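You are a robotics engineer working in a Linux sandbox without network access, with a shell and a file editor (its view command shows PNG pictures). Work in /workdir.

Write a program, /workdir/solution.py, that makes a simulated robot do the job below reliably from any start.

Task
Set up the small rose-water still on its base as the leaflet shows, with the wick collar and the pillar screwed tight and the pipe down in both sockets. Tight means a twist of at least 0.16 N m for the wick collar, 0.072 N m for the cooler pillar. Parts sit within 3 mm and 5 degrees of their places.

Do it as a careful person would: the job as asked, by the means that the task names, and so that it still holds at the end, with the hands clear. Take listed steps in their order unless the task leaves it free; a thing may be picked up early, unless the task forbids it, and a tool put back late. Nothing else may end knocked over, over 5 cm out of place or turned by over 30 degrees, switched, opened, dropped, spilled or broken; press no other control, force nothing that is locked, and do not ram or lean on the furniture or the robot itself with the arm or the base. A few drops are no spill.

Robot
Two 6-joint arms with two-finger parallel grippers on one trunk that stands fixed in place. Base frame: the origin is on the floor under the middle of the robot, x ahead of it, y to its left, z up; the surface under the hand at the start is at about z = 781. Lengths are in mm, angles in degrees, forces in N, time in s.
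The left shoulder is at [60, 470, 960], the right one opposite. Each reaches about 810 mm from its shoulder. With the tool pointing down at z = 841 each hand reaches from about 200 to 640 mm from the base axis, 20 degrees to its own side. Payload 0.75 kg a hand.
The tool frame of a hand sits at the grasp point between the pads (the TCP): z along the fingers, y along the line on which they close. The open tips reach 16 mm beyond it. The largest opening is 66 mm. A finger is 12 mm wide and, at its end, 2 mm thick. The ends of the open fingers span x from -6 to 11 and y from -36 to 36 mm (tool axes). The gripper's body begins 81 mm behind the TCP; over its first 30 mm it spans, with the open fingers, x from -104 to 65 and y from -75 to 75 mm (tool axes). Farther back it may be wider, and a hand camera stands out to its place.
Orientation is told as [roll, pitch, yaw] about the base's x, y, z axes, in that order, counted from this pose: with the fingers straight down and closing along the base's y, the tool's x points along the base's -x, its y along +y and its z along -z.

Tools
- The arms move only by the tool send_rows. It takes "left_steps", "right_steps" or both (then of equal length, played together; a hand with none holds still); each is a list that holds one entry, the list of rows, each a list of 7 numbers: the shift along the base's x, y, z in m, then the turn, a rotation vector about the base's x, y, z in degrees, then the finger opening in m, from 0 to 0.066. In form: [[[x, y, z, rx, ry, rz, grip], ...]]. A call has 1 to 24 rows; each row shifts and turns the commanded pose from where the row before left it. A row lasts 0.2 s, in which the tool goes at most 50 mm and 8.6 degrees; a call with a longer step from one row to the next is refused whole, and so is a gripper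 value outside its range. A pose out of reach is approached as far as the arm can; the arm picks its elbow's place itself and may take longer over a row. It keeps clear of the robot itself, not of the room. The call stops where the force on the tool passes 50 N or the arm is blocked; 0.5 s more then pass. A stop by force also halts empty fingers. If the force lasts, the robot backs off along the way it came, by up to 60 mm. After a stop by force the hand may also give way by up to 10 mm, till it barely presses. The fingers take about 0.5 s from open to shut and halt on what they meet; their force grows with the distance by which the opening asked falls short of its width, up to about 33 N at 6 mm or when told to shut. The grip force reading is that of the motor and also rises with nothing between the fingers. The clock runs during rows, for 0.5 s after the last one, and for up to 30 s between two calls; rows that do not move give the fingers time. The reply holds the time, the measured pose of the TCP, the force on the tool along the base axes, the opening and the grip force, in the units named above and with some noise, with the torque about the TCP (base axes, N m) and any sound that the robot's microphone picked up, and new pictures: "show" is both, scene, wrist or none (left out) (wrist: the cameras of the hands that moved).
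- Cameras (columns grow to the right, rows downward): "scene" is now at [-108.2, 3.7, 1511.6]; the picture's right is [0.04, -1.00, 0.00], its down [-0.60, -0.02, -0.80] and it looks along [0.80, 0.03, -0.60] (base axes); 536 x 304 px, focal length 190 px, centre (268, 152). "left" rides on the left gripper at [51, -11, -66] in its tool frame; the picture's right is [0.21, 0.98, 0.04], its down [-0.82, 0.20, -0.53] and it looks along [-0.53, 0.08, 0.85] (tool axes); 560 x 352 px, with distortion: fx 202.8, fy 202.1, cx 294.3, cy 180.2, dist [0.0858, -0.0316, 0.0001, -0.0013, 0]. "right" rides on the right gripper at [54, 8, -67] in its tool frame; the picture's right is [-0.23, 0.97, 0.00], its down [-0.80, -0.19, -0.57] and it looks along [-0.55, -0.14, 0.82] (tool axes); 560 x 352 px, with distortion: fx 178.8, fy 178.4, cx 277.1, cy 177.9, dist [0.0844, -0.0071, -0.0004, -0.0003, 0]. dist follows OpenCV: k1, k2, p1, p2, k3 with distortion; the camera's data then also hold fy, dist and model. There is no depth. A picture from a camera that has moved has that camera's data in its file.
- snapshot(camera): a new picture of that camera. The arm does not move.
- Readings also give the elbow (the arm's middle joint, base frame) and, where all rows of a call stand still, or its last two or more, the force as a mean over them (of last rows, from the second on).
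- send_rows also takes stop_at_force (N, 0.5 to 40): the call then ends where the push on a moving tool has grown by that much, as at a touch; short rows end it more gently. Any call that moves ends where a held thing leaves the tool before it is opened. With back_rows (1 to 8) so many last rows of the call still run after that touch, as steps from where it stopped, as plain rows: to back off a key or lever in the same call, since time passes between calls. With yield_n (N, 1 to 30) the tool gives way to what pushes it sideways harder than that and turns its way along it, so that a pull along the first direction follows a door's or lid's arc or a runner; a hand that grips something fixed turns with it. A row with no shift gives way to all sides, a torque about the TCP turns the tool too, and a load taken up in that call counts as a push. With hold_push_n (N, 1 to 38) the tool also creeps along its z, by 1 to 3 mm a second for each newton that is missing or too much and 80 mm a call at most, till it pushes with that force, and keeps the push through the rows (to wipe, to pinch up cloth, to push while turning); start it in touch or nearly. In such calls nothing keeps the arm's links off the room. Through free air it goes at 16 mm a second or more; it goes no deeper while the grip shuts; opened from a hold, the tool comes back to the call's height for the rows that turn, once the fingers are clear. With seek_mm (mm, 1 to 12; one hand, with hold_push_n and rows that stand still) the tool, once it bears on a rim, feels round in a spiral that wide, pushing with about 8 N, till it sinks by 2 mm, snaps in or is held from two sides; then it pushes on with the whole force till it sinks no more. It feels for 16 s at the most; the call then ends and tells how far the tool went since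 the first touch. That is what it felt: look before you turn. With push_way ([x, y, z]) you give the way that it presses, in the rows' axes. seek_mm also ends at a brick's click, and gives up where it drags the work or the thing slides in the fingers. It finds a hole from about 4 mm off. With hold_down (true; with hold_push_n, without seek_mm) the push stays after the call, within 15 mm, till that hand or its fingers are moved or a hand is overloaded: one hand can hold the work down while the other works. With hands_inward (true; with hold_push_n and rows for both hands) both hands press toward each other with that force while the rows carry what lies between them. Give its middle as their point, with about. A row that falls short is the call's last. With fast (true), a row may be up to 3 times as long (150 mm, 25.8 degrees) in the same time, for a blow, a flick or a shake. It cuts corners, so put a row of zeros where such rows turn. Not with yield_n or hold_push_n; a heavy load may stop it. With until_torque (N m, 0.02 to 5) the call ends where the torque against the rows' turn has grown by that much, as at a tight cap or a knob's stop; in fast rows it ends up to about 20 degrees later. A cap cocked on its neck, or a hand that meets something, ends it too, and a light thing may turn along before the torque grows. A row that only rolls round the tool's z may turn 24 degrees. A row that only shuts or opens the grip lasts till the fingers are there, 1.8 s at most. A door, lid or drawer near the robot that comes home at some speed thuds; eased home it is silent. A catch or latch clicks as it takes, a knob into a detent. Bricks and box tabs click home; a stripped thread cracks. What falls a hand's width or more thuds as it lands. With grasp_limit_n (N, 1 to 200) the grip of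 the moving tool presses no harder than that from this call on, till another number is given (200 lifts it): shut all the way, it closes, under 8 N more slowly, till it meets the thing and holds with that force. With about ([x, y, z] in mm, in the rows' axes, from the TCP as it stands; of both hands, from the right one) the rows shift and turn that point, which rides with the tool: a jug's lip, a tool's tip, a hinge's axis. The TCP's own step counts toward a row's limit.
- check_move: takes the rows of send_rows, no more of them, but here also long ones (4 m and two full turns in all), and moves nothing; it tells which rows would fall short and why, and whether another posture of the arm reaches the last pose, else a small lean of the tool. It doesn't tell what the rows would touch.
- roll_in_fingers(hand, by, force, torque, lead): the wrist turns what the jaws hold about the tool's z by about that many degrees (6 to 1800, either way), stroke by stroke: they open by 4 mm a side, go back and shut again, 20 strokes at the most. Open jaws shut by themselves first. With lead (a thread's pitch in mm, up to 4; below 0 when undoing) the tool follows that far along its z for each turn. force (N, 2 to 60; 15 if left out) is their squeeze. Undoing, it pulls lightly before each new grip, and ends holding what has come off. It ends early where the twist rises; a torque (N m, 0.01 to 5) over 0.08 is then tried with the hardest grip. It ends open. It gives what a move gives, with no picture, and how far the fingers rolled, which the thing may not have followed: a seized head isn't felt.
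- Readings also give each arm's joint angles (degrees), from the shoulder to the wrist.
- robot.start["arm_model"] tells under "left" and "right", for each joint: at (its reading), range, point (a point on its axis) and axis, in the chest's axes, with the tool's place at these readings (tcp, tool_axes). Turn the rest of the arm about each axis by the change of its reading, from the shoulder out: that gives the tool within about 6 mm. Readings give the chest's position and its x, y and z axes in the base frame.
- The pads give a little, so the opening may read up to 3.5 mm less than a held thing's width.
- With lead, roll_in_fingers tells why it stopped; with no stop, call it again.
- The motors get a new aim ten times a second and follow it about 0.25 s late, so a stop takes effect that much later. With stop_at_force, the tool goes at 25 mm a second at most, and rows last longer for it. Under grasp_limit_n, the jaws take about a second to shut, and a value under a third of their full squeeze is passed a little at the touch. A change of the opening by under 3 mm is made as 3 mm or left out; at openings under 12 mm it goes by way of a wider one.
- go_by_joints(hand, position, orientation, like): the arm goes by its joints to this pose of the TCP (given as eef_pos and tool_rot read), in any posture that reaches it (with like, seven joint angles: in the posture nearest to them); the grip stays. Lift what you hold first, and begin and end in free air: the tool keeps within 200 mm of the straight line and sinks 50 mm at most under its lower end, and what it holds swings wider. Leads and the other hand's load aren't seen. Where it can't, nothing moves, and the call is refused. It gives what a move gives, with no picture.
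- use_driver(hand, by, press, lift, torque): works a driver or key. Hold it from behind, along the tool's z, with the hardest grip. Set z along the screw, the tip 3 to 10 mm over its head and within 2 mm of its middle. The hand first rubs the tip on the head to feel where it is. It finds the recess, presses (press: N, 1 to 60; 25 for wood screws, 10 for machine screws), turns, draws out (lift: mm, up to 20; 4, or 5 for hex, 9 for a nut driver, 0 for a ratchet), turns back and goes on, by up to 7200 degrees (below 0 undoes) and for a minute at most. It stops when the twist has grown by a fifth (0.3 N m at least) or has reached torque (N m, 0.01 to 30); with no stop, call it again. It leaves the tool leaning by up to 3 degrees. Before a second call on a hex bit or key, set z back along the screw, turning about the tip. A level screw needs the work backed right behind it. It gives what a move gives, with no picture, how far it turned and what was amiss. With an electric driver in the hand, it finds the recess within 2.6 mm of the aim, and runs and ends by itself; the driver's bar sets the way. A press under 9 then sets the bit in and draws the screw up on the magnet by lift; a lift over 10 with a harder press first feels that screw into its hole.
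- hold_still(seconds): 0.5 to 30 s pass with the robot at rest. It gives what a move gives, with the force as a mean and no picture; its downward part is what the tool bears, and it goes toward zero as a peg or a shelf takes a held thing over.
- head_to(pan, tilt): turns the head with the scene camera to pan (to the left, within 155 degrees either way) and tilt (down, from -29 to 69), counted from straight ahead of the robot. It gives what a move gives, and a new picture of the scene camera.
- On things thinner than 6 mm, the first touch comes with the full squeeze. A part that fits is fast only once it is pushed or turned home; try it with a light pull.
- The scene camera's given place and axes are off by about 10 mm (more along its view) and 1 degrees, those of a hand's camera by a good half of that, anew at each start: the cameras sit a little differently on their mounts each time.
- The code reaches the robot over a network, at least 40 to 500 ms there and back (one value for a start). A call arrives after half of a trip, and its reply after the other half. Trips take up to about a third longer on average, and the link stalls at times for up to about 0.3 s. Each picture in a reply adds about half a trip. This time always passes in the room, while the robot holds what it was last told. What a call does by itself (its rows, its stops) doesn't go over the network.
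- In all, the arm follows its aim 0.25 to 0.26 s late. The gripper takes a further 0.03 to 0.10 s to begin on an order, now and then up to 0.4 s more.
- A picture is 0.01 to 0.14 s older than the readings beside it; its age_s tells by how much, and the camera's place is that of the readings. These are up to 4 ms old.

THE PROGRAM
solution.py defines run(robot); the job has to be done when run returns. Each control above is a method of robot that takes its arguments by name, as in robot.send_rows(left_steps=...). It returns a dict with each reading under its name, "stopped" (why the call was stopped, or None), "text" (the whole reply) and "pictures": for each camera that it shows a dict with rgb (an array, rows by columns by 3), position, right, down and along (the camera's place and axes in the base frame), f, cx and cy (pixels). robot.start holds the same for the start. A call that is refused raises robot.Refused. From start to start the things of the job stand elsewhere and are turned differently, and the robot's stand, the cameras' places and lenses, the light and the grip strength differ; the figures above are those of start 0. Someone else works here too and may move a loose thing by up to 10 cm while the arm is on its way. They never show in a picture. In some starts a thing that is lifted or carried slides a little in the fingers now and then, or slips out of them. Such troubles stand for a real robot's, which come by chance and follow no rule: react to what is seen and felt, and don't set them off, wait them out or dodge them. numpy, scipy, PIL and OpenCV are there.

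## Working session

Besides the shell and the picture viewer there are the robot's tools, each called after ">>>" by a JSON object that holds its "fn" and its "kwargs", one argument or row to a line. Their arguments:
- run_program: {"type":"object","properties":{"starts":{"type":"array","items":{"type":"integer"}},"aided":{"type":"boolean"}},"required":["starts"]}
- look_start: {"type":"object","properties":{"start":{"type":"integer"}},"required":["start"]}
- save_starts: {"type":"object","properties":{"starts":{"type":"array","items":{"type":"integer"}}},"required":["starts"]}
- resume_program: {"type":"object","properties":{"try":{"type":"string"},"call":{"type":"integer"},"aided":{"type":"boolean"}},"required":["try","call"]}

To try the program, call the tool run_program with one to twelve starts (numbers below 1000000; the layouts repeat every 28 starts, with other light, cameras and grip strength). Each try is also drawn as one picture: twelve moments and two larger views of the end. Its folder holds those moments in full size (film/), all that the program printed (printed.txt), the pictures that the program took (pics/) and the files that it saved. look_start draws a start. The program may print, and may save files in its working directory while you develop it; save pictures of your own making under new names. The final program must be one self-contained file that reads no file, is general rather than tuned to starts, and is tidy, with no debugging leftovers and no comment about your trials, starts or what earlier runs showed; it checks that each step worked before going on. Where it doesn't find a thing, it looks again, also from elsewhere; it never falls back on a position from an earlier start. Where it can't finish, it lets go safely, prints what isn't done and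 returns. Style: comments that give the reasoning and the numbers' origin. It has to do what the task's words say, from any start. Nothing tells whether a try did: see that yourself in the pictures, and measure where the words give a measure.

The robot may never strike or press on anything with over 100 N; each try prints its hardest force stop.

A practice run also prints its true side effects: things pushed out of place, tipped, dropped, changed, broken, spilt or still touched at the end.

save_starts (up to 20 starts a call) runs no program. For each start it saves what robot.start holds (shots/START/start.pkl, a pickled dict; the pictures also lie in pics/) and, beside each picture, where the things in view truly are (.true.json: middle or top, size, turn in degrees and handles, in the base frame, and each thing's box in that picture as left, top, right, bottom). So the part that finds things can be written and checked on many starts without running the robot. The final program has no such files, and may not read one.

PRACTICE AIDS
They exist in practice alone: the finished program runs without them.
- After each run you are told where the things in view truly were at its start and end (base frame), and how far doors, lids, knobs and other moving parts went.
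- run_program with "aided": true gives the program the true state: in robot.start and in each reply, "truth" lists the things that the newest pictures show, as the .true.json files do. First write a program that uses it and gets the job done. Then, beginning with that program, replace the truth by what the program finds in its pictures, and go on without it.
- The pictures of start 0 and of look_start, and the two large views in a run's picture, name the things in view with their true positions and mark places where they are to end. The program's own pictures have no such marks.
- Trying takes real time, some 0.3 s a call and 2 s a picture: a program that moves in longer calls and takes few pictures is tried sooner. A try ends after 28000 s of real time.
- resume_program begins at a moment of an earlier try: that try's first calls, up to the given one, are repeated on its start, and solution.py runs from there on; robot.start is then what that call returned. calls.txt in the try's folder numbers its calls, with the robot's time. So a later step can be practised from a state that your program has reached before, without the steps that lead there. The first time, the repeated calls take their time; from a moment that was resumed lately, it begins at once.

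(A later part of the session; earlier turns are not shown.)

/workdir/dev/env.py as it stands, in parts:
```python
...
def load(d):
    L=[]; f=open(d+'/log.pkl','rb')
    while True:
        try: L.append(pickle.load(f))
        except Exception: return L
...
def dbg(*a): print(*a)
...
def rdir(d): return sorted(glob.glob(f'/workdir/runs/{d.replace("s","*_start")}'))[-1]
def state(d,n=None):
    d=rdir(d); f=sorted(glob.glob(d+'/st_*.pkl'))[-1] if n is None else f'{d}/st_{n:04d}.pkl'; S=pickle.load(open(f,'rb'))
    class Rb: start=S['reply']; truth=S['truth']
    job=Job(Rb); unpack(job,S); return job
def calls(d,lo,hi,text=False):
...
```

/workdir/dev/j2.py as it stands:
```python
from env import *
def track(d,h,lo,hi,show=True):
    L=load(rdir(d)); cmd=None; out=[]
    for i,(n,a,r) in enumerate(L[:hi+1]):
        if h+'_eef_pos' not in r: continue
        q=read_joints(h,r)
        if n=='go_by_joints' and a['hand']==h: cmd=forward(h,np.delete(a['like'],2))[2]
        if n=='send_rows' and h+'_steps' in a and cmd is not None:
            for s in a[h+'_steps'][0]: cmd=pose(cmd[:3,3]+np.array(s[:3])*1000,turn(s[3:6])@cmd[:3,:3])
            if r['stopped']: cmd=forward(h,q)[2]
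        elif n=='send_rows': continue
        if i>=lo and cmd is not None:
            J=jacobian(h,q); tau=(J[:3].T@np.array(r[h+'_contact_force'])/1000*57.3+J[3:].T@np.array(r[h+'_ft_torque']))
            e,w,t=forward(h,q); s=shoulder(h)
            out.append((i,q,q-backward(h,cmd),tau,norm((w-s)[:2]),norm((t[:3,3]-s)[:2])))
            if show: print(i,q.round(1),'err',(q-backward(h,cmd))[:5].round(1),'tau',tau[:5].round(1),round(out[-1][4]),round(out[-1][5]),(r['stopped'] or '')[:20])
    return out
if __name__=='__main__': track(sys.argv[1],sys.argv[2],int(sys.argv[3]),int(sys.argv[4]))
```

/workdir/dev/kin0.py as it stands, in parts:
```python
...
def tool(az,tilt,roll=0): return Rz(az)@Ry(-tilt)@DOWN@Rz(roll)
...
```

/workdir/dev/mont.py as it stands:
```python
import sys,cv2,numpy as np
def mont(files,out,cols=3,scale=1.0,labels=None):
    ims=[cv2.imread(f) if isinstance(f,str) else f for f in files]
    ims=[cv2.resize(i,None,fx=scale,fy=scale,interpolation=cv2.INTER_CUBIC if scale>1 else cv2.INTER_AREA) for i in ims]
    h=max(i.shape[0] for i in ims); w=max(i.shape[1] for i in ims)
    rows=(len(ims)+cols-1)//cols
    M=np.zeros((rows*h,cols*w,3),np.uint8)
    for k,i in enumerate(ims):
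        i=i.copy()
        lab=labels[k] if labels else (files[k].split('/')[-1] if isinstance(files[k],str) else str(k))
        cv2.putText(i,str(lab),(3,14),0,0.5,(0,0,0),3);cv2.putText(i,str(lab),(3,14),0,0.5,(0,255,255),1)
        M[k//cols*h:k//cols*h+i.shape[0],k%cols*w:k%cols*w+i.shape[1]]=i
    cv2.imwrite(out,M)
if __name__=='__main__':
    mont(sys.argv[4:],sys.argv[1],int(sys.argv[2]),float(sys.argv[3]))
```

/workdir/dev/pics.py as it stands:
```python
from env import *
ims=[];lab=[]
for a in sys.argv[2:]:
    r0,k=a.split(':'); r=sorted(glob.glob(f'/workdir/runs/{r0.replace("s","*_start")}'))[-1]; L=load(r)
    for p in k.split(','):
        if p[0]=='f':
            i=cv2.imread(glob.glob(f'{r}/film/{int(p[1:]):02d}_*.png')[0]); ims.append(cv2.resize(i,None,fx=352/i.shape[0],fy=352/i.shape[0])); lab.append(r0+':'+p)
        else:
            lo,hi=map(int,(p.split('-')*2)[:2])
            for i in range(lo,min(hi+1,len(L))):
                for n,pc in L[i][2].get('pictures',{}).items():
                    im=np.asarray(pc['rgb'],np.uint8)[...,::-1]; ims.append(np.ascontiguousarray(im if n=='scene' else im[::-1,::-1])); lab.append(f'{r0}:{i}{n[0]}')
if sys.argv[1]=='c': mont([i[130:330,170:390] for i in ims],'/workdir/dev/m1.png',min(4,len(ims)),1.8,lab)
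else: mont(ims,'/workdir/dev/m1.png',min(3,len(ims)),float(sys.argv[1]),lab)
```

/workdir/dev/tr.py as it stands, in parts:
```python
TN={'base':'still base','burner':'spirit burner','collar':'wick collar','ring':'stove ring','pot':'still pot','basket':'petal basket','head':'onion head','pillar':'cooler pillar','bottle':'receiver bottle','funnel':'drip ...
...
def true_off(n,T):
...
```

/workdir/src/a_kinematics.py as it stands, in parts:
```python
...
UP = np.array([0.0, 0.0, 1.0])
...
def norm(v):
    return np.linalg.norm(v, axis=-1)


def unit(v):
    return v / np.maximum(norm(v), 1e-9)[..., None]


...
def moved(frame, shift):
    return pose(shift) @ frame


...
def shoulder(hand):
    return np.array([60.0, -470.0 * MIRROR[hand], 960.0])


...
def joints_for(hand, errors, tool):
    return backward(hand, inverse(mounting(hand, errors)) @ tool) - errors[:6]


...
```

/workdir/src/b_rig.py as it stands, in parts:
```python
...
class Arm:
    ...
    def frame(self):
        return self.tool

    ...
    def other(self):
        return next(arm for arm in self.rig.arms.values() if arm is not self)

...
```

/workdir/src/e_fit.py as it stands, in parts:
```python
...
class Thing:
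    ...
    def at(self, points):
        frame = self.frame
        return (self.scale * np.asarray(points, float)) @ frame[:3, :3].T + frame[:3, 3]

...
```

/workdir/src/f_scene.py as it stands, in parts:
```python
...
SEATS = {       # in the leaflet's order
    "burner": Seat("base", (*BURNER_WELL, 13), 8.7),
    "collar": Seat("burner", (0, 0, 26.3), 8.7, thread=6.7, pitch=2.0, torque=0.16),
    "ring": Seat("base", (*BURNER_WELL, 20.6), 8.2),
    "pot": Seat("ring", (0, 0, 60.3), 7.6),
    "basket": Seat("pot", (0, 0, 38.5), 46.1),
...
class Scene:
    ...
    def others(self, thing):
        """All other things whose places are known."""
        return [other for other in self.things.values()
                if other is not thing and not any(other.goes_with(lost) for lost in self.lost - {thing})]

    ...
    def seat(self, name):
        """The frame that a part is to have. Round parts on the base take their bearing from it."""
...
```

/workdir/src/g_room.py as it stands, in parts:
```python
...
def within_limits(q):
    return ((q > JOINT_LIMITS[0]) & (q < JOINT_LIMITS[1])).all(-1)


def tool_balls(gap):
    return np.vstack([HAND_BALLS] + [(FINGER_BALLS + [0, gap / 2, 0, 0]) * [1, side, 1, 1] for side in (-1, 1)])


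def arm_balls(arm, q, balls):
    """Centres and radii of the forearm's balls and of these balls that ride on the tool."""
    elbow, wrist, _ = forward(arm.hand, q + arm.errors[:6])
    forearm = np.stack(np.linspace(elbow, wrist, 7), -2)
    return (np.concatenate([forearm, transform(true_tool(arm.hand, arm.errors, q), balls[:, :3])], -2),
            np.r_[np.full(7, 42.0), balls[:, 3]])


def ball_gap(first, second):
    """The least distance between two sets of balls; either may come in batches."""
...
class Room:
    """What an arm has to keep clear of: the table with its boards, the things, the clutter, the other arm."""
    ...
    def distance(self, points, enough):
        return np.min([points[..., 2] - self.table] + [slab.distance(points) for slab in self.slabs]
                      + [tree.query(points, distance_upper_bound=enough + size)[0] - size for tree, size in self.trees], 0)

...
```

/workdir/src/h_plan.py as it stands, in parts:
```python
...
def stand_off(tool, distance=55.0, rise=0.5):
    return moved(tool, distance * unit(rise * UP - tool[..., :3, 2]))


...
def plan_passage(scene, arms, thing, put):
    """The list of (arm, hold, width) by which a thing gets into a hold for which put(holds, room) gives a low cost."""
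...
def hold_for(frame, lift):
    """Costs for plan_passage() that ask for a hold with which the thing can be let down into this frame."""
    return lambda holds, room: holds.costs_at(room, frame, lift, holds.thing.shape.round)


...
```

```bash
cd /workdir
python3 dev/summ.py 039 13 18 20 | cut -c1-900; grep -n -A75 "seat collar" runs/039_start20/dbg.txt | cut -c1-150 | grep -v "down\|above" | head -75
```

```text
039_start13 end@1427 2188.8 
  [draw_nearer base@14] review base 0.85 18906 [ 6.6 -0.8 -0.1 -0. -0. 11. ]; 
  [seat collar@108] 2 descents; 
  [tighten collar@205] verify collar 0.61 577 [ 2.7 -0.1 2.6]; strokes 1020:0.17 1040:0.29 1060:0.59 sq30 n42; 
  [seat pot@380] FAIL pot the pot has slipped out of the fingers 390; 
  [seat pillar@540] approach [-0.9 1.7 -1.3 0.6 0.7 -0.5] [6.7, 3.6, 1.3]; 5 descents; 
  [tighten pillar@632] strokes 1320:0.19 1340:0.17 1360:0.25 sq30 n68; 
  [seat funnel@986] approach [-0.1 0.9 -3. -0.2 -0.1 0. ] [-3.1, 5.3, 3.4]; 
  [seat drum@1026] inhand drum 0.64 890 [ 5.5 -0.1 3.6 1.4 -0.3 0.6]; FAIL drum the drum has slipped out of the fingers 1061; 
  [recover drum@1061] review basket 0.57 598 [-11.6 7.5 -4.5 4.4 8.6 0.2]; 
  [seat drum@1107] FAIL drum the left arm has no free way 1107; 
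  [recover drum@1107] review basket 0.5 477 [-9.9 -1.5 -5. -3.1 5.9 0. ]; 
  [seat drum@1153] FAIL drum the left arm has no free way 1153; 
  [seat drum@1199] FAIL drum the left arm has no free way 1199; 
  [recover drum@1199] review basket 0.61 395 [-11.5 4.1 -6.6 1.7 10.8 -0.1]; 
  [seat drum@1243] approach [-1.7 -1.2 0.2 -0.2 -0.9 0.1] [-13.8, -6.1, 3.0]; FAIL drum the left arm has no free way 1271; 
  [recover drum@1271] review basket 0.57 593 [-10.7 4.9 -4.6 4. 8.1 0. ];
039_start18 end@1160 1900.3 
  [seat collar@47] inhand burner 0.67 253 [-3.1 -0.1 -3.1 -3.2 -5.4 -1.1]; inhand collar 0.53 339 [ 0.4 -0.1 5.4 0.7 1.2 -0.9]; 
  [tighten collar@113] check collar 0.57 326 [ 1.6 -2.4 4.4 0.3 -0.8 -0.4]; check burner 0.66 388 [ 4. -0.5 2.4 9.3 -8. -3.1]; check burner 0.35 219 [-0.1 0.3 -0.3 -1.5 0.5 -0.1]; verify collar 0.48 699 [2.3 1. 6.4]; verify collar 0.33 884 [3.4 1. 2.6]; strokes 1096:0.54 1115:0.25 1135:0.58 sq38 n50; 
  [seat burner@261] inhand burner 0.36 525 [-0.7 -1.2 -0.1 0.6 4.2 0.2]; check burner 0.34 737 [-2. -2.6 -1.2 -3.3 2.4 0.2]; check burner 0.27 776 [-0.5 -0.1 -0.1 -0.2 0.7 0.2]; inhand burner 0.29 676 [-0.3 -0.5 -0.4 -0.2 -1.2 0.1]; inhand burner 0.29 676 [-0.3 -0.5 -0.4 -0.2 -1.2 0.1]; inhand burner 0.28 667 [-0.1 -0.7 -0. 0.9 -0.5 -0.3]; inhand burner 0.28 667 [-0.1 -0.7 -0. 0.9 -0.5 -0.3]; inhand burner 0.25 668 [-0.4 -0.8 -0.4 0.4 -0.5 -0.1]; inhand burner 0.25 668 [-0.4 -0.8 -0.4 0.4 -0.5 -0.1]; verify burner 0.3 1154 [0.3 0.1 1.3]; 
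  [seat pillar@440] 2 descents; 
  [tighten pillar@481] strokes 1720:0.13 1740:0.19 1760:0.20 sq38 n88; 
  [seat bottle@842] 2 descents; 
  [seat funnel@922] approach [ 1.4 1.6 2.1 0.1 -0.5 0.1] [-0.5, 1.6, 12.5]; 
  [seat drum@966] inhand drum 0.65 920 [ 6. -0.2 3.9 -0.9 1.1 -0.8]; 
  [seat pipe@1023] FAIL pipe the pipe has slipped out of the fingers 1036; 
  [seat pipe@1084] check pipe 0.44 450 [-6.3 0.1 3.1 -2.1 -8.5 1.5]; check pipe 0.51 438 [-0.5 -8.7 5.9 3.5 2. -1.6]; check pipe 0.39 407 [-9.5 4.8 -2.8 -0.1 -4. -2.2]; check pipe 0.56 444 [-5.5 -8.2 -2.9 3.3 -1.7 4.3]; 
  [end@1160] FINAL basket [-1. -2.6 0.1] yaw 160 tilt 0; FINAL head [-1. -2.6 -0.6] yaw -143 tilt 0; FINAL pipe [-0.7 -2.8 -1.2] yaw 0 tilt 2;
039_start20 end@469 838.3 
  [seat collar@106] verify collar 0.3 557 [4.8 0.4 8.7]; SOUND 174 thud, thud, thud, thud; FAIL collar something was heard to fall 174; 
  [recover collar@174] review collar 0.1 985 [ 0.2 -0.2 0. -0.3 0.2 -0. ]; 
  [seat collar@203] FAIL collar the fingers have missed the collar 247; 
  [recover collar@247] review collar 0.36 872 [-1. 1.1 -1.3 -0.1 -0. 0. ]; 
  [seat collar@296] approach [ 2.1 -0.5 6. -0.3 -0.8 0.7] [-15.4, 12.3, 16.5]; FAIL collar the fingers have missed the collar 307; 
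  [recover collar@307] review collar 0.36 710 [ 1.1 -0.8 0.7 -0.2 0.2 0.3]; 
  [seat collar@356] check collar 0.55 229 [-4.7 -9.3 -3.5 3.9 -3.6 -7.8]; approach [ 1.7 -1.8 8.2 -0.7 -1. -0.4] [-16.7, 13.2, 16.8]; FAIL collar the fingers have missed the collar 367; 
  [recover collar@367] review base 0.8 23951 [ 9.1 5.8 0.4 0. 0. -0.4]; review collar 0.34 1106 [ 9.5 7.4 3.7 0.5 -3.3 -3.7]; 
  [seat collar@416] check collar 0.41 216 [ 0.3 0.7 -0.7 1.3 2.1 1.1]; check collar 0.28 149 [ 0. 0.1 -0.5 0.2 -0.1 -0.3]; FAIL collar the collar is not where it was 420; 
  [recover collar@420] review collar 0.32 754 [ 0.3 0.3 -0.6 0.2 0.2 0. ]; 
  [seat collar@469] FAIL collar no hand can bring the collar to its place 469; 
  [end@469] FINAL collar dist-seat 1628.6 yaw 60 tilt 88/0; FINAL ring [-323.9 -137.5 2.2] yaw 22 tilt 0; FINAL pot [-368. 15.5 -56.9] yaw 111 tilt 0; FINAL basket [-164.8 -104.7 -95. ] yaw -159 tilt 0; FINAL head [-250. 51.5 -130.6] yaw 114 tilt 0; FINAL pillar [321.7 -8.9 -16.3] yaw 142 tilt 0; FINAL bottle [310.5 -91.9 7.7] yaw -34 tilt 0; FINAL funnel [186.3 -88.2 -65.1] yaw 2 tilt 0; FINAL drum [ 193.3 -3.4 -111.1] yaw -1 tilt 0; FINAL pipe [ 332.6 119.4 -187.4] yaw -1 tilt 0;
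59:== seat collar call 106 t 206.2
60-  meet 18.6 [ 404.  108. 1078.] 32.0
61-  meet 10.4 [396.  79. 930.] 24.0
62-burner 42.3 [('right', 28, 60), ('left', 49, 105)]
63-   check base 0.65 1848 [-0.  -0.2 -0.1  0.   0.1 -0.1]
64-   check burner 0.56 451 [ 0.5  0.4 -0.4  0.   0.  -0. ]
65-   check burner 0.47 456 [-0.2  0.   0.4  0.  -0.  -0. ]
66-   approach [-0.2 -0.2  1.   0.5  0.1  0.1] [-6.3, -14.1, 5.8]
67-   grip 18.6 28.1 33.1
68-   inhand burner 0.5 363 [ 0.2 -0.4 -0.3  0.2  0.6 -0.4]
69-  meet 9.0 [420. 114. 974.] 29.0
70-   inhand burner 0.65 389 [-0.5  0.   0.1  0.  -2.2 -0. ]
71-   check burner 0.74 309 [-0.5  1.2 -0.3  0.4 -0.6  0.1]
72-   check burner 0.68 315 [-0.4 -0.1  0.5  1.4 -0.7  0.8]
73-   approach [ 0.6  0.5 -0.2  0.2 -0.2  0. ] [15.5, -6.4, -4.0]
74-   grip 48.6 49.1 32.9
75-   inhand burner 0.71 206 [-0.3 -0.1 -0.4  0.1  1.6  0.3]
76-collar 1.6 [('right', 28, 0)]
77-   check collar 0.64 296 [-0.7  0.4  0.2  0.   0.   0. ]
78-   check collar 0.61 351 [ 0.1 -0.1  0.3  0.   0.   0. ]
79-   approach [-0.4 -0.7 -0.6 -0.1 -0.  -0. ] [1.9, 1.5, 3.9]
80-   grip 27.4 28.1 33.3
81-   inhand collar 0.6 304 [-0.5 -0.4 -0.5  0.3  1.3  0.1]
82-  meet 8.5 [387.  42. 922.] 26.0
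83-   inhand burner 0.72 200 [ 0.   0.   0.3 -0.   0.4 -0. ]
84-   vantage [-8. 11. 10.] 0.7 1.0
85-   inhand collar 0.59 305 [-0.1 -0.2  0.5  0.3  0.   0. ]
86-   check burner 0.65 706 [ 0.6 -0.5  0.5 -2.7  1.8 -0.1]
87-   inhand collar 0.54 308 [-0.  -0.1  0.3  0.3 -0.3  0. ]
88-   check burner 0.62 420 [ 0.2 -0.6  0.1 -2.   0.3 -0.5]
96-     TRUE 164 collar dist-seat 11.2 yaw -1 tilt 23/23
98-   check burner 0.6 382 [-1.4 -0.5 -0.5  0.4  1.2  0.5]
99-   check burner 0.48 151 [-0.2  0.1  0.1 -0.1  0.1  0. ]
100-   verify collar 0.3 557 [4.8 0.4 8.7]
101-     TRUE 173 collar dist-seat 7.1 yaw -175 tilt 47/23
102-SOUND 174 thud, thud, thud, thud
103-FAIL collar something was heard to fall 174
104-== recover collar call 174 t 327.8
105-   inhand burner 0.72 204 [ 1.4 -0.  -1.3 -0.   3.  -0.3]
106-   review base 0.86 8129 [-1.  -0.2 -0.1  0.   0.   0.3]
107-   review collar 0.1 985 [ 0.2 -0.2  0.  -0.3  0.2 -0. ]
108-   review ring 0.81 313 [ 0.7 -0.6 -0.7 -0.3 -0.1  0. ]
109-   review pot 0.44 214 [-0.2  0.1 -0.4  0.3  0.1  0. ]
110-   review basket 0.7 590 [-0.  -0.  -0.3  0.2  0.1 -0. ]
111-   review head 0.43 319 [-0.2 -0.1 -0.5  0.1  0.1 -0. ]
112-   review pillar 0.66 1509 [ 0.1 -0.1  0.4 -0.1 -0.1  0. ]
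113-   review bottle 0.73 2717 [-0.1  0.2 -0.2  0.2  0.3 -0. ]
114-   review funnel 0.8 2665 [ 0.3  0.3 -0.6  0.2 -0.3  0. ]
115-   review drum 0.64 4269 [-0.2  0.  -0.  -0.2 -0.1  0. ]
116-   review pipe 0.67 1624 [-0.2  0.4 -0.2  0.1  0.2 -0.5]
117-   found? collar [ 515. -225.  815.] 133.0 [0.25] 0.37 True
118-   found? collar [ 666. -325.  815.] 92.0 [0.21] 0.4 True
119-   found? collar [ 517. -210.  814.] 119.0 [0.24] 0.35 True
120-   found? collar [ 510. -226.  815.] 166.0 [0.23] 0.36 True
121-   found? collar [ 663. -335.  812.] 95.0 [0.22] 0.38 True
122-   found? collar [550. 116. 809.] 134.0 [0.21] 0.43 False
123:== seat collar call 203 t 377.4
124-  meet 11.0 [ 445.  133. 1001.] 19.0
125-burner 41.2 [('left', 48, 104), ('right', 28, 60)]
126-  meet 11.7 [482. 143. 953.] 18.0
127-   inhand burner 0.65 201 [-0.5  0.  -0.   0.  -0.   0.1]
128-   check burner 0.5 484 [ 0.1 -1.6 -0.5 -0.7  0.5  0.2]
129-   check burner 0.58 516 [ 0.2 -0.3 -0.3 -0.9  0.5  0.2]
130-   approach [ 0.5 -0.4  0.7  0.3 -0.1  0.2] [-12.2, -13.1, 2.6]
131-   grip 18.2 28.1 33.1
132-   inhand burner 0.54 359 [-0.   0.8 -0.4 -0.4  1.1  0.8]
133-   vantage [-35. -32.   0.] 0.1 0.9
134-   inhand burner 0.46 356 [-0.2 -0.2  0.3  0.2  0.2 -0.3]
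135-   check base 0.66 1222 [ 0.8 -0.5  0.2  0.   0.1  0.3]
136-   inhand burner 0.48 356 [ 0.4  0.  -0.6  0.   0.8 -0. ]
137-   check base 0.63 1009 [-0.  -0.3  0.3 -0.  -0.   0.1]
141-     TRUE 227 burner [0.7 1.6 7. ] yaw -56 tilt 2 base 535,60,-78
146-   check base 0.49 1175 [-1.  -0.1  0.2 -0.  -0.1 -0.3]
147-   check base 0.54 1534 [ 2.2  3.1 -1.6  0.5 -0.4 -2.1]
148-   verify burner 0.48 880 [0.3 1.3 2.1]
```

```bash
cd /workdir; sed -n 85,101p runs/039_start20/dbg.txt; cd dev; python3 -c "
from env import *
L=calls('039s20',155,175)
for i in range(150,176):
    T={t['name']:t for t in L[i][2].get('truth') or []}
    if 'wick collar' in T and 'spirit burner' in T: print(i,true_off('collar',T),np.round(T['wick collar']['centre'],1),np.round(T['spirit burner']['centre'],1))
"; python3 pics.py 0.9 039s20:150-176
```

```text
   inhand collar 0.59 305 [-0.1 -0.2  0.5  0.3  0.   0. ]
   check burner 0.65 706 [ 0.6 -0.5  0.5 -2.7  1.8 -0.1]
   inhand collar 0.54 308 [-0.  -0.1  0.3  0.3 -0.3  0. ]
   check burner 0.62 420 [ 0.2 -0.6  0.1 -2.   0.3 -0.5]
   above 8 [1.9 7.5] 0.7 [-8.4, -13.7, -3.1]
   above 5 [0.6 6.3] 0.4 [-1.2, -0.2, 2.2]
   above 3.5 [0.6 4.8] 0.2 [-0.2, 0.9, 3.7]
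   above 2.5 [ 0.8 -0.1] 0.2 [-7.8, -13.6, -3.2]
   above 2 [ 1.1 -0.5] 0.1 [-7.8, -12.9, -3.4]
   above 2 [ 1.1 -0.4] 0.1 [1.5, 1.9, 3.0]
   above 1.5 [ 0.2 -1.3] 0.1 [2.3, 2.6, 1.7]
     TRUE 164 collar dist-seat 11.2 yaw -1 tilt 23/23
   down [ 1.1 -0.5] [-1.8, -5.3, -0.6]
   check burner 0.6 382 [-1.4 -0.5 -0.5  0.4  1.2  0.5]
   check burner 0.48 151 [-0.2  0.1  0.1 -0.1  0.1  0. ]
   verify collar 0.3 557 [4.8 0.4 8.7]
     TRUE 173 collar dist-seat 7.1 yaw -175 tilt 47/23
155 r 4 [ 16.  -5. -16.] [-3.  2. -1.] 0 gap 27.4 296.4 [367.  23. 987.] [ 60.  30.  64.  -6.  63. -86.] F [ -7. -12.  -4.] 
156 r 4 [  7.   8. -19.] [ 0. -0.  0.] 0 gap 27.4 297.8 [372.  30. 968.] [ 60.  33.  62.  -6.  62. -86.] F [ -8. -12.  -3.] 
157 snapshot 
158 r 3 [ 1.  5. -3.] [-2. -0. -1.] 0 gap 27.4 299.2 [377.  35. 964.] [ 60.  36.  58.  -8.  64. -86.] F [ -8. -14.  -3.] 
159 r 2 [-1. -2. -6.] [-1.  0.  0.] 0 gap 27.4 300.2 [376.  35. 963.] [ 60.  36.  58.  -8.  65. -86.] F [-1. -0.  2.] 
160 r 2 [ 1.  0. -3.] [-0.  0. -0.] 0 gap 27.4 301.3 [376.  34. 961.] [ 60.  36.  58.  -8.  65. -86.] F [-0.  1.  4.] 
161 r 1 [2. 2. 0.] [ 0. -0. -0.] 0 gap 27.4 302.1 [376.  36. 956.] [ 60.  37.  58.  -8.  65. -86.] F [ -8. -14.  -3.] 
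162 r 1 [ 2. -0.  1.] [ 0. -0. -0.] 0 gap 27.4 302.9 [378.  36. 957.] [ 60.  37.  58.  -8.  65. -86.] F [ -8. -13.  -3.] 
163 r 1 [-3.  0. -1.] [-0.  0.  0.] 0 gap 27.4 303.6 [378.  36. 957.] [ 60.  37.  58.  -8.  65. -86.] F [2. 2. 3.] 
164 r 1 [-1. -0. -1.] [-0.  0.  0.] 0 gap 27.4 304.4 [378.  36. 956.] [ 60.  37.  58.  -8.  65. -86.] F [2. 3. 2.] 
165 r 1 [ 1.  1. -1.] [ 0. -0.  0.] 0 gap 27.4 305.4 [377.  37. 954.] [ 60.  37.  58.  -8.  65. -85.] F [-2. -5. -1.] 
166 r 24 [-1.  3.  2.] [  62.   53. -172.] 0 gap 27.4 310.8 [375.  38. 955.] [ 62.  36.  60. -12.  62. 107.] F [ -7. -14.  -3.] 
167 r 1 [-2. -3. 22.] [ 2. -1.  0.] 0 gap 27.4 311.6 [374.  37. 955.] [ 62.  36.  60. -12.  62. 108.] F [ 9. 15. -0.] 
168 r 2 [0. 0. 0.] [0. 0. 0.] 41 gap 41.0 312.8 [373.  36. 956.] [ 62.  35.  61. -11.  62. 107.] F [ 0.  0. -5.] 
169 r 10 [-18. -20.  49.] [-0.  0. -0.] 41 gap 41.0 315.3 [ 358.   21. 1008.] [ 62.  29.  62. -11.  67. 107.] F [ 6. 11. -1.] 
170 snapshot 
171 r 24 [ 21. -14.  73.] [ 32. -31. 135.] 41 gap 41.0 321.2 [ 376.    4. 1100.] [ 42.  32.  50.  46.  82. -64.] F [-14. -11.  -7.] 
172 r 7 [  9.  14. -98.] [ 7. -6.  9.] 41 gap 41.0 323.2 [ 386.   15. 1006.] [ 41.  36.  61.  54.  74. -90.] F [ 1. -1.  3.] 
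173 snapshot 
174 r 17 [-79.  32. -66.] [-20. -62.  12.] 41 gap 41.0 327.8 [307.  48. 942.] [ 67.  23.  92. -18.  26. -72.] F [-0.  0.  3.] 
175 r 24 [  59. -505.  195.] [  33.   40. -132.] 41 gap 41.0 333.3 [ 370. -453. 1132.] [  4. -20.  99.  -2.  83.  -2.] F [8. 1. 4.] 
150 collar dist-seat 444.5 yaw 159 tilt 1/23 [ 505. -407.  901.] [387.  43. 920.]
151 collar dist-seat 444.5 yaw 159 tilt 1/23 [ 505. -407.  901.] [387.  43. 920.]
152 collar dist-seat 339.3 yaw -83 tilt 17/23 [ 203. -192. 1122.] [387.  43. 920.]
153 collar dist-seat 63.6 yaw 0 tilt 28/23 [353.  27. 996.] [387.  43. 920.]
154 collar dist-seat 63.6 yaw 0 tilt 28/23 [353.  27. 996.] [387.  43. 920.]
155 collar dist-seat 46.4 yaw -1 tilt 25/23 [368.  21. 981.] [387.  43. 920.]
156 collar dist-seat 25.3 yaw -1 tilt 24/23 [374.  28. 962.] [387.  43. 920.]
157 collar dist-seat 25.3 yaw -1 tilt 24/23 [374.  28. 962.] [387.  43. 920.]
158 collar dist-seat 19.2 yaw -1 tilt 23/23 [378.  33. 958.] [387.  43. 920.]
159 collar dist-seat 18.5 yaw -1 tilt 23/23 [378.  32. 957.] [387.  43. 920.]
160 collar dist-seat 16.9 yaw -1 tilt 23/23 [377.  32. 955.] [387.  43. 920.]
161 collar dist-seat 12.4 yaw -1 tilt 23/23 [378.  34. 951.] [387.  43. 920.]
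162 collar dist-seat 11.9 yaw -1 tilt 23/23 [380.  34. 951.] [387.  43. 920.]
163 collar dist-seat 11.9 yaw -1 tilt 23/23 [380.  34. 951.] [387.  43. 920.]
164 collar dist-seat 11.2 yaw -1 tilt 23/23 [379.  34. 950.] [387.  43. 920.]
165 collar dist-seat 9.3 yaw -1 tilt 22/23 [379.  34. 948.] [387.  43. 920.]
166 collar dist-seat 9.6 yaw 170 tilt 22/23 [378.  34. 948.] [387.  43. 920.]
167 collar dist-seat 9.9 yaw 170 tilt 22/23 [377.  34. 948.] [387.  43. 920.]
168 collar dist-seat 7.1 yaw -175 tilt 47/23 [371.  31. 940.] [387.  43. 920.]
169 collar dist-seat 7.1 yaw -175 tilt 47/23 [371.  31. 940.] [387.  43. 920.]
170 collar dist-seat 7.1 yaw -175 tilt 47/23 [371.  31. 940.] [387.  43. 920.]
171 collar dist-seat 7.1 yaw -175 tilt 47/23 [371.  31. 940.] [387.  43. 920.]
172 collar dist-seat 7.1 yaw -175 tilt 47/23 [371.  31. 940.] [387.  43. 920.]
173 collar dist-seat 7.1 yaw -175 tilt 47/23 [371.  31. 940.] [387.  43. 920.]
174 collar dist-seat 1538.9 yaw 35 tilt 88/23 [-502. -870.   20.] [387.  43. 920.]
175 collar dist-seat 1538.9 yaw 34 tilt 88/23 [-502. -870.   20.] [387.  43. 920.]
```

View /workdir/dev/m1.png

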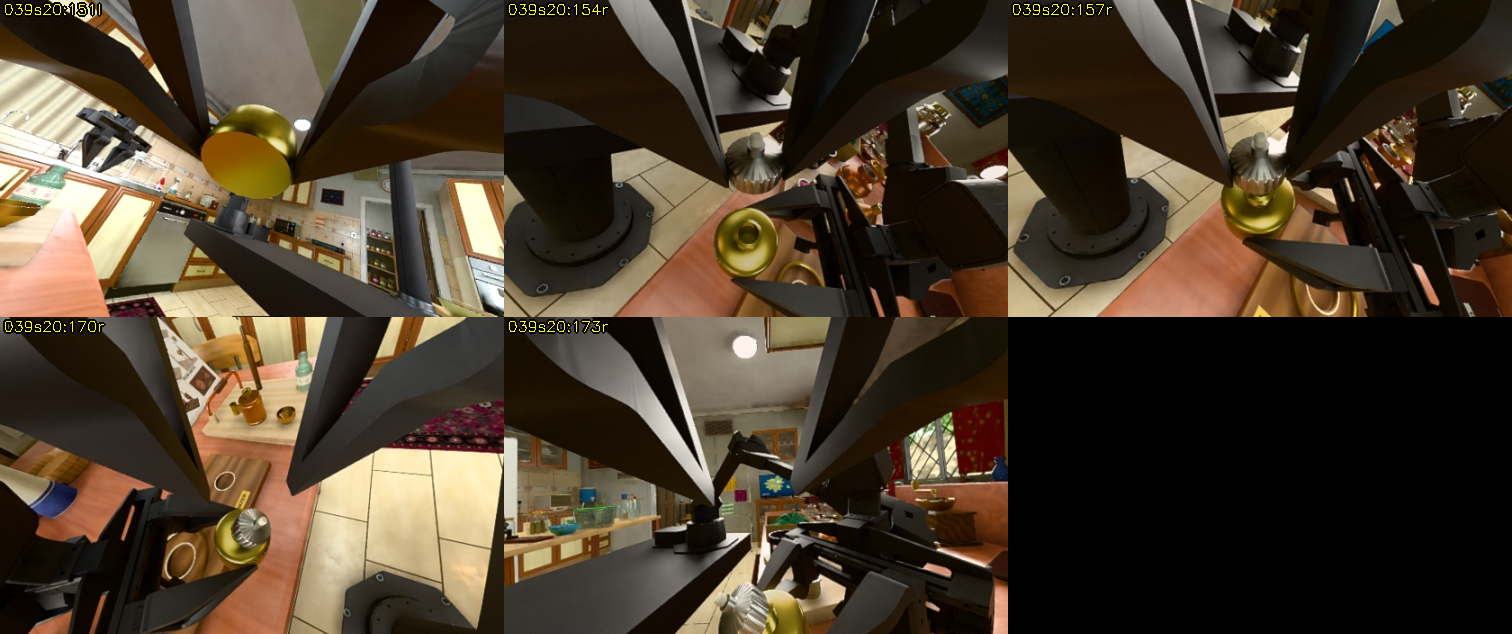

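```bash
cd /workdir/dev; cat > c1.py <<'EOF'
from env import *
for d in ['032s0','034s1','034s3','034s4','034s9','034s13','034s18','039s2','039s13','039s18']:
    t=open(rdir(d)+'/dbg.txt').read().split('\n'); L=load(rdir(d))
    for nm in ('collar','pillar'):
      ks=[i for i,l in enumerate(t) if 'TRUE' in l and f' {nm} ' in l and 'above' in t[i-1]]
      if not ks: continue
      k=ks[-1]; n=int(t[k].split()[1]); out=[]
      for i in range(n,n+45):
        if L[i][0]!='send_rows': continue
        T={t['name']:t for t in L[i][2].get('truth') or []}
        if TN[nm] not in T or TN[SEATS[nm].parent] not in T: continue
        w=true_off(nm,T); a=L[i][1]; s=np.array([v for k,v in a.items() if 'steps' in k][0][0]); rot=norm(s[:,3:6].sum(0))
        z=w.split()[2] if nm=='collar' else w.split(']')[0].split()[-1]
        out.append(z+(f'({rot:.0f})' if rot>15 else '')+('o' if s[-1,6]>0 else ''))
        if s[-1,6]>0: break
      print(d,nm,len(ks),t[k-1].split('[')[1].split(']')[0],'|',' '.join(out), '| tilt',w.split('tilt')[1][:7])
    S=[l for l in t if 'TRUE' in l and 'collar' in l][-80:]
    print('    ',' '.join(l.split()[4] for l in S[2:26:2]))
    del L
EOF
python3 c1.py
```

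```text
032s0 collar 1 0.5 3.  | 14.4 11.6 8.3 5.6(190) 5.6 5.6o | tilt  25/25
032s0 pillar 1  0.3 -0.4 | 7.8 4.8 4.8 2.8 2.8 2.8 2.8o | tilt  0 base
     4.4 2.0 -0.1 -0.1
034s1 collar 1 0.6 2.  | 9.4 6.5 5.2(190) 5.2 5.2o | tilt  32/32
034s1 pillar 2 0.4 2.  | 10. 6. 3. 3. 3. 3. 3.o | tilt  0 base
     4.8 1.5 0.4 0.4 -0.2 0.2
034s3 collar 2 0.4 2.1 | 11.5 8.4 4.8(111) 4.8 4.9o | tilt  19/19
     3.9 1.7 0.4
034s4 collar 1 0.4 1.7 | 10.6 10.6 11.2(185) 11.2(15) 13.0 5.7o | tilt  29/29
034s4 pillar 2  2.2 -0.4 | 11.5 11.5 10.5 10.5 10.5 7.5 2.5 2.5 2.5o | tilt  0 base
     5.0 2.4 0.4 -0.5
034s9 collar 1 0.4 1.9 | 8.3 6.6 3.8(185) 4.7(15) 4.7 5.0o | tilt  32/32
034s9 pillar 1 2.1 0.5 | 8.8 7.8 7.8 7.8 6.8 3.8 2.8 2.8 2.8o | tilt  0 base
     3.8 2.3 0.1 1.4
034s13 collar 2 0.4 0.5 | 8.8 10.5(100) 12.3 5.5o | tilt  33/33
     5.5 3.7 0.4
034s18 collar 1  0.8 -0.3 | 9.0 6.1(180) 6.1 5.9o | tilt  31/31
034s18 pillar 1  1.2 -1.4 | 6.9 6.9 6.9 6.9 6.9 5.9 2.9 2.9 2.9o | tilt  0 base
     5.3 2.8 -0.2 -0.2
039s2 collar 1 0.4 2.7 | 13.7 13.3 12.1 11.2 7.9 5.2(190) 4.8 4.8o | tilt  28/28
     4.8 4.8 4.8 4.8 3.9 3.7 3.9 3.7 2.8 2.7 2.8 3.6
039s13 collar 2  0.7 -1.4 | 8.7 7.3 4.6(188) 3.7(31) 3.3 4.1o | tilt  29/29
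039s13 pillar 5 1. 2. | 12.8 13.8 9.8 9.8 7.8 2.8 2.8 2.8 2.8o | tilt  0 base
     4.1 4.1 3.3 3.3 3.7 3.7 3.3 3.3 2.4 2.4 2.4 1.5
039s18 collar 1  0.1 -1.5 | 8.8 5.3 4.6(180) 4.6 4.2o | tilt  27/27
039s18 pillar 2  0.3 -0.9 | 10.9 6.9 3.9 2.9 2.9 2.9o | tilt  0 base
     5.1 4.4 4.4 4.4 4.4 4.2 2.9 3.3 2.9 3.3 3.5 3.3
```

```bash
cd /workdir; awk '/== seat pot call 380/,/== seat pot call 438/' runs/039_start13/dbg.txt | grep -v review | cut -c1-140; awk '/== seat pillar/,/== tighten pillar/' runs/039_start13/dbg.txt | grep -v "check\|inhand" | cut -c1-120 | tr -s ' ' | sed 's/\[[-0-9.]*, [-0-9.]*, /F/' | tr '\n' '|'; echo;  awk '/== seat drum call 1026/,/== seat pipe/' runs/039_start13/dbg.txt | grep -v "review\|down\|above" | cut -c1-140
```

```text
== seat pot call 380 t 630.4
pot 0.2 [('left', 57, 15)]
   check pot 0.79 1221 [ 0.1 -1.1  0.4 -0.1 -0.  -0. ]
   check pot 0.79 1261 [-0.2 -0.3 -0.2 -0.1  0.  -0. ]
   approach [-0.3  0.4 -1.  -0.1  0.5 -0.2] [1.8, -1.0, 3.4]
   grip 57.8 57.0 32.8
FAIL pot the pot has slipped out of the fingers 390
== recover pot call 390 t 646.2
   found? pot [571. 481. 858.] 0.0 [0.36] 0.69 False
== seat pot call 438 t 722.3
== seat pillar call 540 t 887.8|pillar 5.9 [('right', 17, 60)]| approach [-0.9 1.7 -1.3 0.6 0.7 -0.5] F1.3]| grip 16.0 16.9 33.2| vantage [-65. -20. 5.] 0.0 0.3| above 8 [2.2 9.5] 1.5 F3.1]| above 5 [1.5 4.4] 1.3 F4.4]| above 3.5 [1.5 1.3] 1.5 F1.9]| above 2.5 [2.8 2.3] 0.9 F3.7]| above 2 [1.3 1.4] 1.1 F1.4]| above 2 [1.3 1.4] 1.1 F4.3]| above 1.5 [1.1 1.4] 1.1 F4.4]| above 1.5 [1.1 1.3] 0.9 F5.6]| TRUE 568 pillar [-1.5 2.2 12.8] yaw -115 tilt 1 base 559,109,-87| down [0.8 9.9] F6.9]| down [2.1 9.8] F2.6]| down [0.9 9.9] F1.8]| down [0.8 9.8] F3.3]| down [1.2 9.8] F6.1]| down [1.3 9.7] F8.6]| above 8 [3. 3.7] 1.4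 F-3.0]| above 5 [2.3 5.7] 1.2 F-0.2]| above 3.5 [1.3 5.8] 0.8 F2.8]| above 2.5 [0.6 1.1] 1.1 F5.4]| TRUE 580 pillar [-1.6 1.2 12.8] yaw -115 tilt 1 base 559,109,-87| down [0.4 9.9] F9.5]| down [0.8 9.8] F7.2]| down [1. 9.8] F9.7]| above 8 [4.4 5.1] 1.7 F-2.5]| above 5 [0.9 3.5] 1.2 F-0.5]| above 3.5 [0.4 1.2] 1.1 F4.8]| TRUE 588 pillar [-0.6 1.2 12.8] yaw -115 tilt 1 base 559,109,-87| down [0.4 9.9] F4.4]| down [0.7 9.8] F6.0]| down [0.9 9.7] F6.6]| down [1.1 9.6] F6.6]| down [0.9 9.6] F6.6]| down [0.8 9.6] F6.3]| above 8 [3.7 8.3] 1.6 F1.0]| above 5 [2.9 3.3] 1.6 F0.3]| above 3.5 [1.7 4.7] 0.9 F2.5]| above 2.5 [1.7 2.2] 1.2 F3.4]| above 2 [2.5 1.2] 0.6 F5.9]| above 2 [3.3 0.5] 1.8 F-5.9]| above 1.5 [1.4 4.6] 0.9 F0.8]| above 1.5 [0.8 1.1] 1.1 F1.2]| TRUE 604 pillar [-3.5 2.3 12.8] yaw -114 tilt 1 base 559,109,-87| down [1.5 9.8] F6.8]| down [1.7 9.8] F7.4]| down [0.2 9.7] F8.4]| down [0.4 9.7] F7.3]| down [0.4 9.7] F8.5]| down [0.6 9.7] F3.9]| above 8 [4.8 4.1] 1.8 F1.1]| above 5 [2.8 0.7] 1.6 F0.6]| above 3.5 [0.9 0.7] 1.2 F2.1]| above 2.5 [0.7 0.7] 1.2 F2.9]| above 2 [0.7 0.7] 1.2 F2.5]| above 2 [2.5 0.9] 1.0 F2.3]| above 1.5 [2.4 9. ] 0.8 F-4.0]| above 1.5 [1. 2.] 0.9 F2.5]| TRUE 620 pillar [-1.7 -0.8 12.8] yaw -114 tilt 2 base 559,109,-87| down [ 1.5 11.4] F2.7]| down [0.4 7.2] F0.1]| down [0.3 7.5] F1.9]| down [0.5 5.2] F3.4]| down [2.3 0.8] F0.0]| down [2.6 0.2] F4.4]| verify pillar 0.84 1048 [0.2 5. 0.3]| TRUE 632 pillar [-0.6 1.2 2.8] yaw -113 tilt 0 base 559,109,-87|== tighten pillar call 632 t 994.6|
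== seat drum call 1026 t 1473.8
drum 9.1 [('right', 22, 55)]
   check drum 0.71 968 [ 0.7  0.1 -0.6  0.1  0.  -0.1]
   check drum 0.66 1010 [ 0.2  0.1 -0.1  0.1  0.1  0.2]
   approach [ 1.2  1.   1.2 -0.1  0.7 -0.2] [2.5, 3.2, 6.6]
   grip 21.4 21.8 33.3
   inhand drum 0.66 878 [ 0.4  0.4 -0.3 -0.3  0.5  0.2]
   vantage [  8. -51.  17.] 0.0 0.6
   inhand drum 0.64 890 [ 5.5 -0.1  3.6  1.4 -0.3  0.6]
   check base 0.66 391 [ 0.2 -0.5 -0.5  0.  -0.  -0.6]
   bearer pillar [-0.1  0.1  0.  -0.  -0.  -0. ]
   inhand drum 0.7 892 [ 0.2  0.3  0.4 -0.4  0.   0.2]
   check base 0.68 860 [-0.1 -0.5  0.6 -0.   0.   0.3]
   bearer pillar [ 0.  0.  0. -0.  0.  0.]
     TRUE 1049 drum [-0.6  0.1 34.8] yaw 3 tilt 1 base 558,108,-87
FAIL drum the drum has slipped out of the fingers 1061
== recover drum call 1061 t 1520.8
   found? drum [394. 104. 834.] 90.0 [0.3] 0.54 False
   found? drum [581.  18. 837.] 0.0 [0.1] 0.34 True
   found? drum [580.   7. 836.] 0.0 [0.08] 0.31 True
   found? drum [582.  21. 839.] 0.0 [0.08] 0.32 True
   found? drum [549. 210. 836.] 0.0 [0.09] 0.22 True
   found? drum [563. 248. 845.] 0.0 [0.09] 0.2 False
   found? drum [537. 178. 841.] 0.0 [0.08] 0.34 True
== seat drum call 1107 t 1599.3
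  meet 11.0 [ 414. -106.  929.] 44.0
drum 31.2 [('left', 57, 90), ('right', 22, 55)]
   route -1.05 [4. 0.]
FAIL drum the left arm has no free way 1107
== recover drum call 1107 t 1599.3
== seat drum call 1153 t 1701.8
  meet 11.7 [426. -67. 911.] 32.0
drum 31.8 [('left', 57, 90), ('right', 22, 60)]
   route -1.05 [4. 0.]
FAIL drum the left arm has no free way 1153
== recover drum call 1153 t 1701.8
== seat drum call 1199 t 1786.8
  meet 10.2 [ 439.    7. 1048.] 35.0
drum 30.4 [('left', 57, 90), ('right', 22, 55)]
   route -1.05 [4. 0.]
FAIL drum the left arm has no free way 1199
== recover drum call 1199 t 1786.8
== seat drum call 1243 t 1869.9
  meet 11.5 [ 435.   85. 1076.] 17.0
drum 31.7 [('left', 57, 90), ('right', 22, 60)]
   route -0.92 [4. 0.]
   check drum 0.51 1020 [2.5 4.2 0.6 0.6 1.5 1.1]
   check drum 0.58 1042 [-0.2 -0.1  0.3 -0.1  0.1  0.5]
   approach [ 0.2  0.3 -0.7  0.5  0.4 -0.4] [0.1, -1.8, 3.6]
   grip 54.0 57.0 33.3
   inhand drum 0.51 989 [-0.9 -0.2 -0.8 -0.1 -0.4 -0.1]
  meet 11.0 [ 441. -107.  898.] 71.0
   inhand drum 0.6 966 [ 0.7 -0.3  0.5 -0.4 -0.4 -0.1]
   check drum 0.7 888 [ 2.3 -2.8 -0.9 -0.7 -0.8 -2.6]
   check drum 0.7 890 [-0.3  0.2 -0.2  0.1  0.2 -0.1]
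   approach [-1.7 -1.2  0.2 -0.2 -0.9  0.1] [-13.8, -6.1, 3.0]
   grip 21.4 21.8 33.6
   route -1.05 [0.9 4. ]
FAIL drum the left arm has no free way 1271
== recover drum call 1271 t 1927.2
   inhand drum 0.77 851 [-0.1 -0.1 -0.1  0.2 -0.2 -0. ]
   inhand drum 0.68 859 [-2.4 -0.2  3.8  0.1 -2.6 -0. ]
     TRUE 1288 drum [   3.4 -172.3 -127.2] yaw 96 tilt 28 base 559,108,-87
== seat drum call 1342 t 2045.8
drum 3.9 [('left', 22, 50)]
   check drum 0.7 1117 [ 0.4 -0.1 -1.1  0.8  0.9  0.1]
   check drum 0.66 1123 [ 0.2 -0.1 -0.4 -0.1  0.2 -0.1]
   approach [ 0.8 -0.3 -0.7 -0.4  0.6 -0.3] [-6.1, 14.6, 1.5]
   grip 21.6 21.8 33.2
   inhand drum 0.69 1014 [ 0.7 -2.2  0.3  0.5 -0.4 -1.2]
   vantage [-43. -20.   3.] 0.4 1.0
   inhand drum 0.68 1021 [ 0.6  0.5  0.  -0.1  0.4  0.4]
   check base 0.79 442 [-1.7  0.2  0.2  0.  -0.   0.1]
   bearer pillar [ 0.7 -0.1  0.1  0.   0.  -0. ]
   inhand drum 0.67 1025 [ 0.5  1.  -0.3 -0.2  0.7  0.7]
   check base 0.96 104 [ 0.2 -0.1  0.  -0.   0.   0.1]
   bearer pillar [ 0.1 -0.   0.  -0.   0.  -0. ]
     TRUE 1364 drum [-1.7 -0.8 33.8] yaw 0 tilt 1 base 559,108,-87
   check base 0.77 132 [ 0.   0.1  0.  -0.  -0.   0.1]
   check base 0.7 2429 [ 0.  -0.6 -0.   0.1 -0.1 -0.8]
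   verify drum 0.63 1734 [1.5 1.7 1.7]
     TRUE 1387 drum [-0.6  0.1 -0.2] yaw -1 tilt 2 base 559,108,-87
== seat pipe call 1387 t 2112.8
```

```bash
cd /workdir; awk '/TRUE 1049/,/FAIL drum the drum/' runs/039_start13/dbg.txt | tr -s ' ' | tr '\n' '|'; echo; cd dev; cat > r1.py <<'EOF'
from env import *
job=state('039s13',1107); sc=job.scene; th=sc.things['drum']
hands=plan_passage(sc,job.arms,th,hold_for(sc.seat('drum'),77))
arm,hold,w=hands[0]; arm.opening=66
goal=arm.joints_for(stand_off(th.frame@hold)); print(goal.round(), (th.frame@hold)[:3].round(2))
room=Room(sc,arm)
def who(q,balls,room):
    c,r=arm_balls(room.arm,q,balls); out={'table':(c[:,2]-room.table-r),'slab':np.min([s.distance(c) for s in room.slabs],0)-r,'clutter':room.trees[1][0].query(c)[0]-22-r}
    for t in sc.others(None):
        if t not in room.carried: out[t.name]=cKDTree(t.at(t.shape.skin)).query(c)[0]-r
    o=sorted([(round(v.min(),1),k,int(v.argmin())) for k,v in out.items()]+[(round(float(ball_gap((c,r),room.other)),1),'other',0)])[:3]
    return [(float(a),b,c) for a,b,c in o]
B=tool_balls(66); tool=stand_off(th.frame@hold)
print(who(goal,B,room), arm.other.q.round())
ways = np.array([UP, unit((shoulder(arm.hand) - tool[:3, 3]) * [1, 1, 0]), -tool[:3, 2]])
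for s in [(50, 0, 0), (10, 0, 70), (40, 60, 0), (110, 20, 0), (40, 0, 130), (80, 140, 0), (170, 70, 0),(250, 100, 0)]:
    q=arm.joints_for(moved(tool,np.array(s)@ways)); print(s,q.round(),within_limits(q),who(q,B,room))
job=state('039s13',1271); sc=job.scene; arm=job.rig.arms['left']; room=Room(sc,arm); print(arm.q.round(),who(arm.q,B,room)); tool=arm.tool
ways = np.array([UP, unit((shoulder(arm.hand) - tool[:3, 3]) * [1, 1, 0]), -tool[:3, 2]])
for s in [(50, 0, 0), (10, 0, 70), (40, 60, 0), (110, 20, 0), (40, 0, 130), (80, 140, 0), (170, 70, 0),(250, 100, 0)]:
    q=arm.joints_for(moved(tool,np.array(s)@ways)); print(s,q.round(),within_limits(q),who(q,B,room))
EOF
python3 r1.py
```

```text
 TRUE 1049 drum [-0.6 0.1 34.8] yaw 3 tilt 1 base 558,108,-87| down [ 0.7 33.3] [-2.7, -4.5, -0.6]| down [ 0.2 32.2] [2.6, 2.9, 3.4]| down [ 0.5 29.6] [-1.2, -2.9, 0.0]| down [ 0.8 28.6] [3.6, 3.8, 4.9]| down [ 3.7 23.5] [5.6, 10.6, 10.2]| down [ 5.7 20.1] [2.5, 10.5, 10.5]| down [ 7.8 12. ] [-0.3, 9.5, 7.5]| down [5.1 8.6] [-1.9, 9.6, 7.8]| down [1.3 3. ] [-0.6, 8.5, 6.7]| down [1. 1.5] [0.2, 6.0, 6.6]| down [ 5.2 -2.3] [-0.8, 6.1, 5.6]|FAIL drum the drum has slipped out of the fingers 1061|
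  meet 9.7 [ 438. -116.  979.] 41.0
drum 29.9 [('left', 57, 90), ('right', 22, 55)]
[ 53.  35.  76. -15.  70.   8.] [[ -0.65   0.73   0.19 404.25]
 [  0.76   0.63   0.16 107.74]
 [ -0.     0.25  -0.97 821.84]]
[(0.5, 'drum', 27), (62.4, 'table', 48), (70.9, 'pot', 88)] [  0. -22. 100.   0.  85.  -0.]
(50, 0, 0) [ 53.  32.  71. -15.  78.   6.] True [(28.2, 'drum', 26), (81.7, 'pot', 82), (83.7, 'head', 91)]
(10, 0, 70) [ 55.  31.  67. -14.  83.   7.] True [(59.7, 'drum', 26), (105.5, 'pot', 70), (106.0, 'head', 89)]
(40, 60, 0) [ 54.  21.  91. -15.  69.   9.] True [(43.7, 'drum', 26), (102.3, 'head', 12), (102.4, 'table', 48)]
(110, 20, 0) [ 53.  25.  70. -14.  85.   5.] True [(87.8, 'drum', 26), (102.1, 'head', 85), (110.9, 'pot', 70)]
(40, 0, 130) [ 57.  32.  49. -14. 100.   4.] True [(140.1, 'head', 70), (148.3, 'drum', 26), (160.0, 'pot', 70)]
(80, 140, 0) [ 55.   4. 107. -15.  70.  11.] True [(133.0, 'drum', 26), (142.4, 'table', 48), (154.8, 'slab', 92)]
(170, 70, 0) [ 54.  14.  75. -14.  91.   4.] True [(145.2, 'head', 70), (156.3, 'drum', 26), (165.6, 'pot', 70)]
(250, 100, 0) [ 54.  10.  66. -15. 104.   1.] True [(203.2, 'head', 70), (230.9, 'pot', 70), (239.8, 'basket', 70)]
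[ 64.  40.  76. -72.  24.  16.] [(4.4, 'drum', 49), (46.5, 'other', 0), (66.5, 'slab', 48)]
(50, 0, 0) [ 64.  36.  73. -59.  27.   1.] True [(21.3, 'drum', 48), (52.1, 'other', 0), (116.5, 'slab', 48)]
(10, 0, 70) [ 67.  27.  90. -74.  27.  19.] True [(52.7, 'drum', 26), (106.4, 'other', 0), (121.9, 'slab', 48)]
(40, 60, 0) [ 65.  26.  92. -77.  24.  22.] True [(46.8, 'drum', 26), (107.1, 'other', 0), (114.5, 'slab', 48)]
(110, 20, 0) [ 64.  29.  74. -50.  31.  -9.] True [(82.4, 'drum', 48), (106.4, 'other', 0), (176.6, 'slab', 48)]
(40, 0, 130) [ 71.  15.  96. -65.  32.  11.] True [(129.3, 'drum', 48), (175.3, 'other', 0), (195.9, 'table', 48)]
(80, 140, 0) [ 66.  10. 110. -78.  25.  24.] True [(133.9, 'drum', 26), (168.9, 'table', 48), (190.2, 'slab', 26)]
(170, 70, 0) [ 65.  17.  82. -46.  34. -14.] True [(155.0, 'drum', 48), (184.4, 'other', 0), (214.1, 'head', 19)]
(250, 100, 0) [ 65.  10.  76. -36.  44. -26.] True [(240.4, 'drum', 48), (252.2, 'other', 0), (258.5, 'head', 19)]
```

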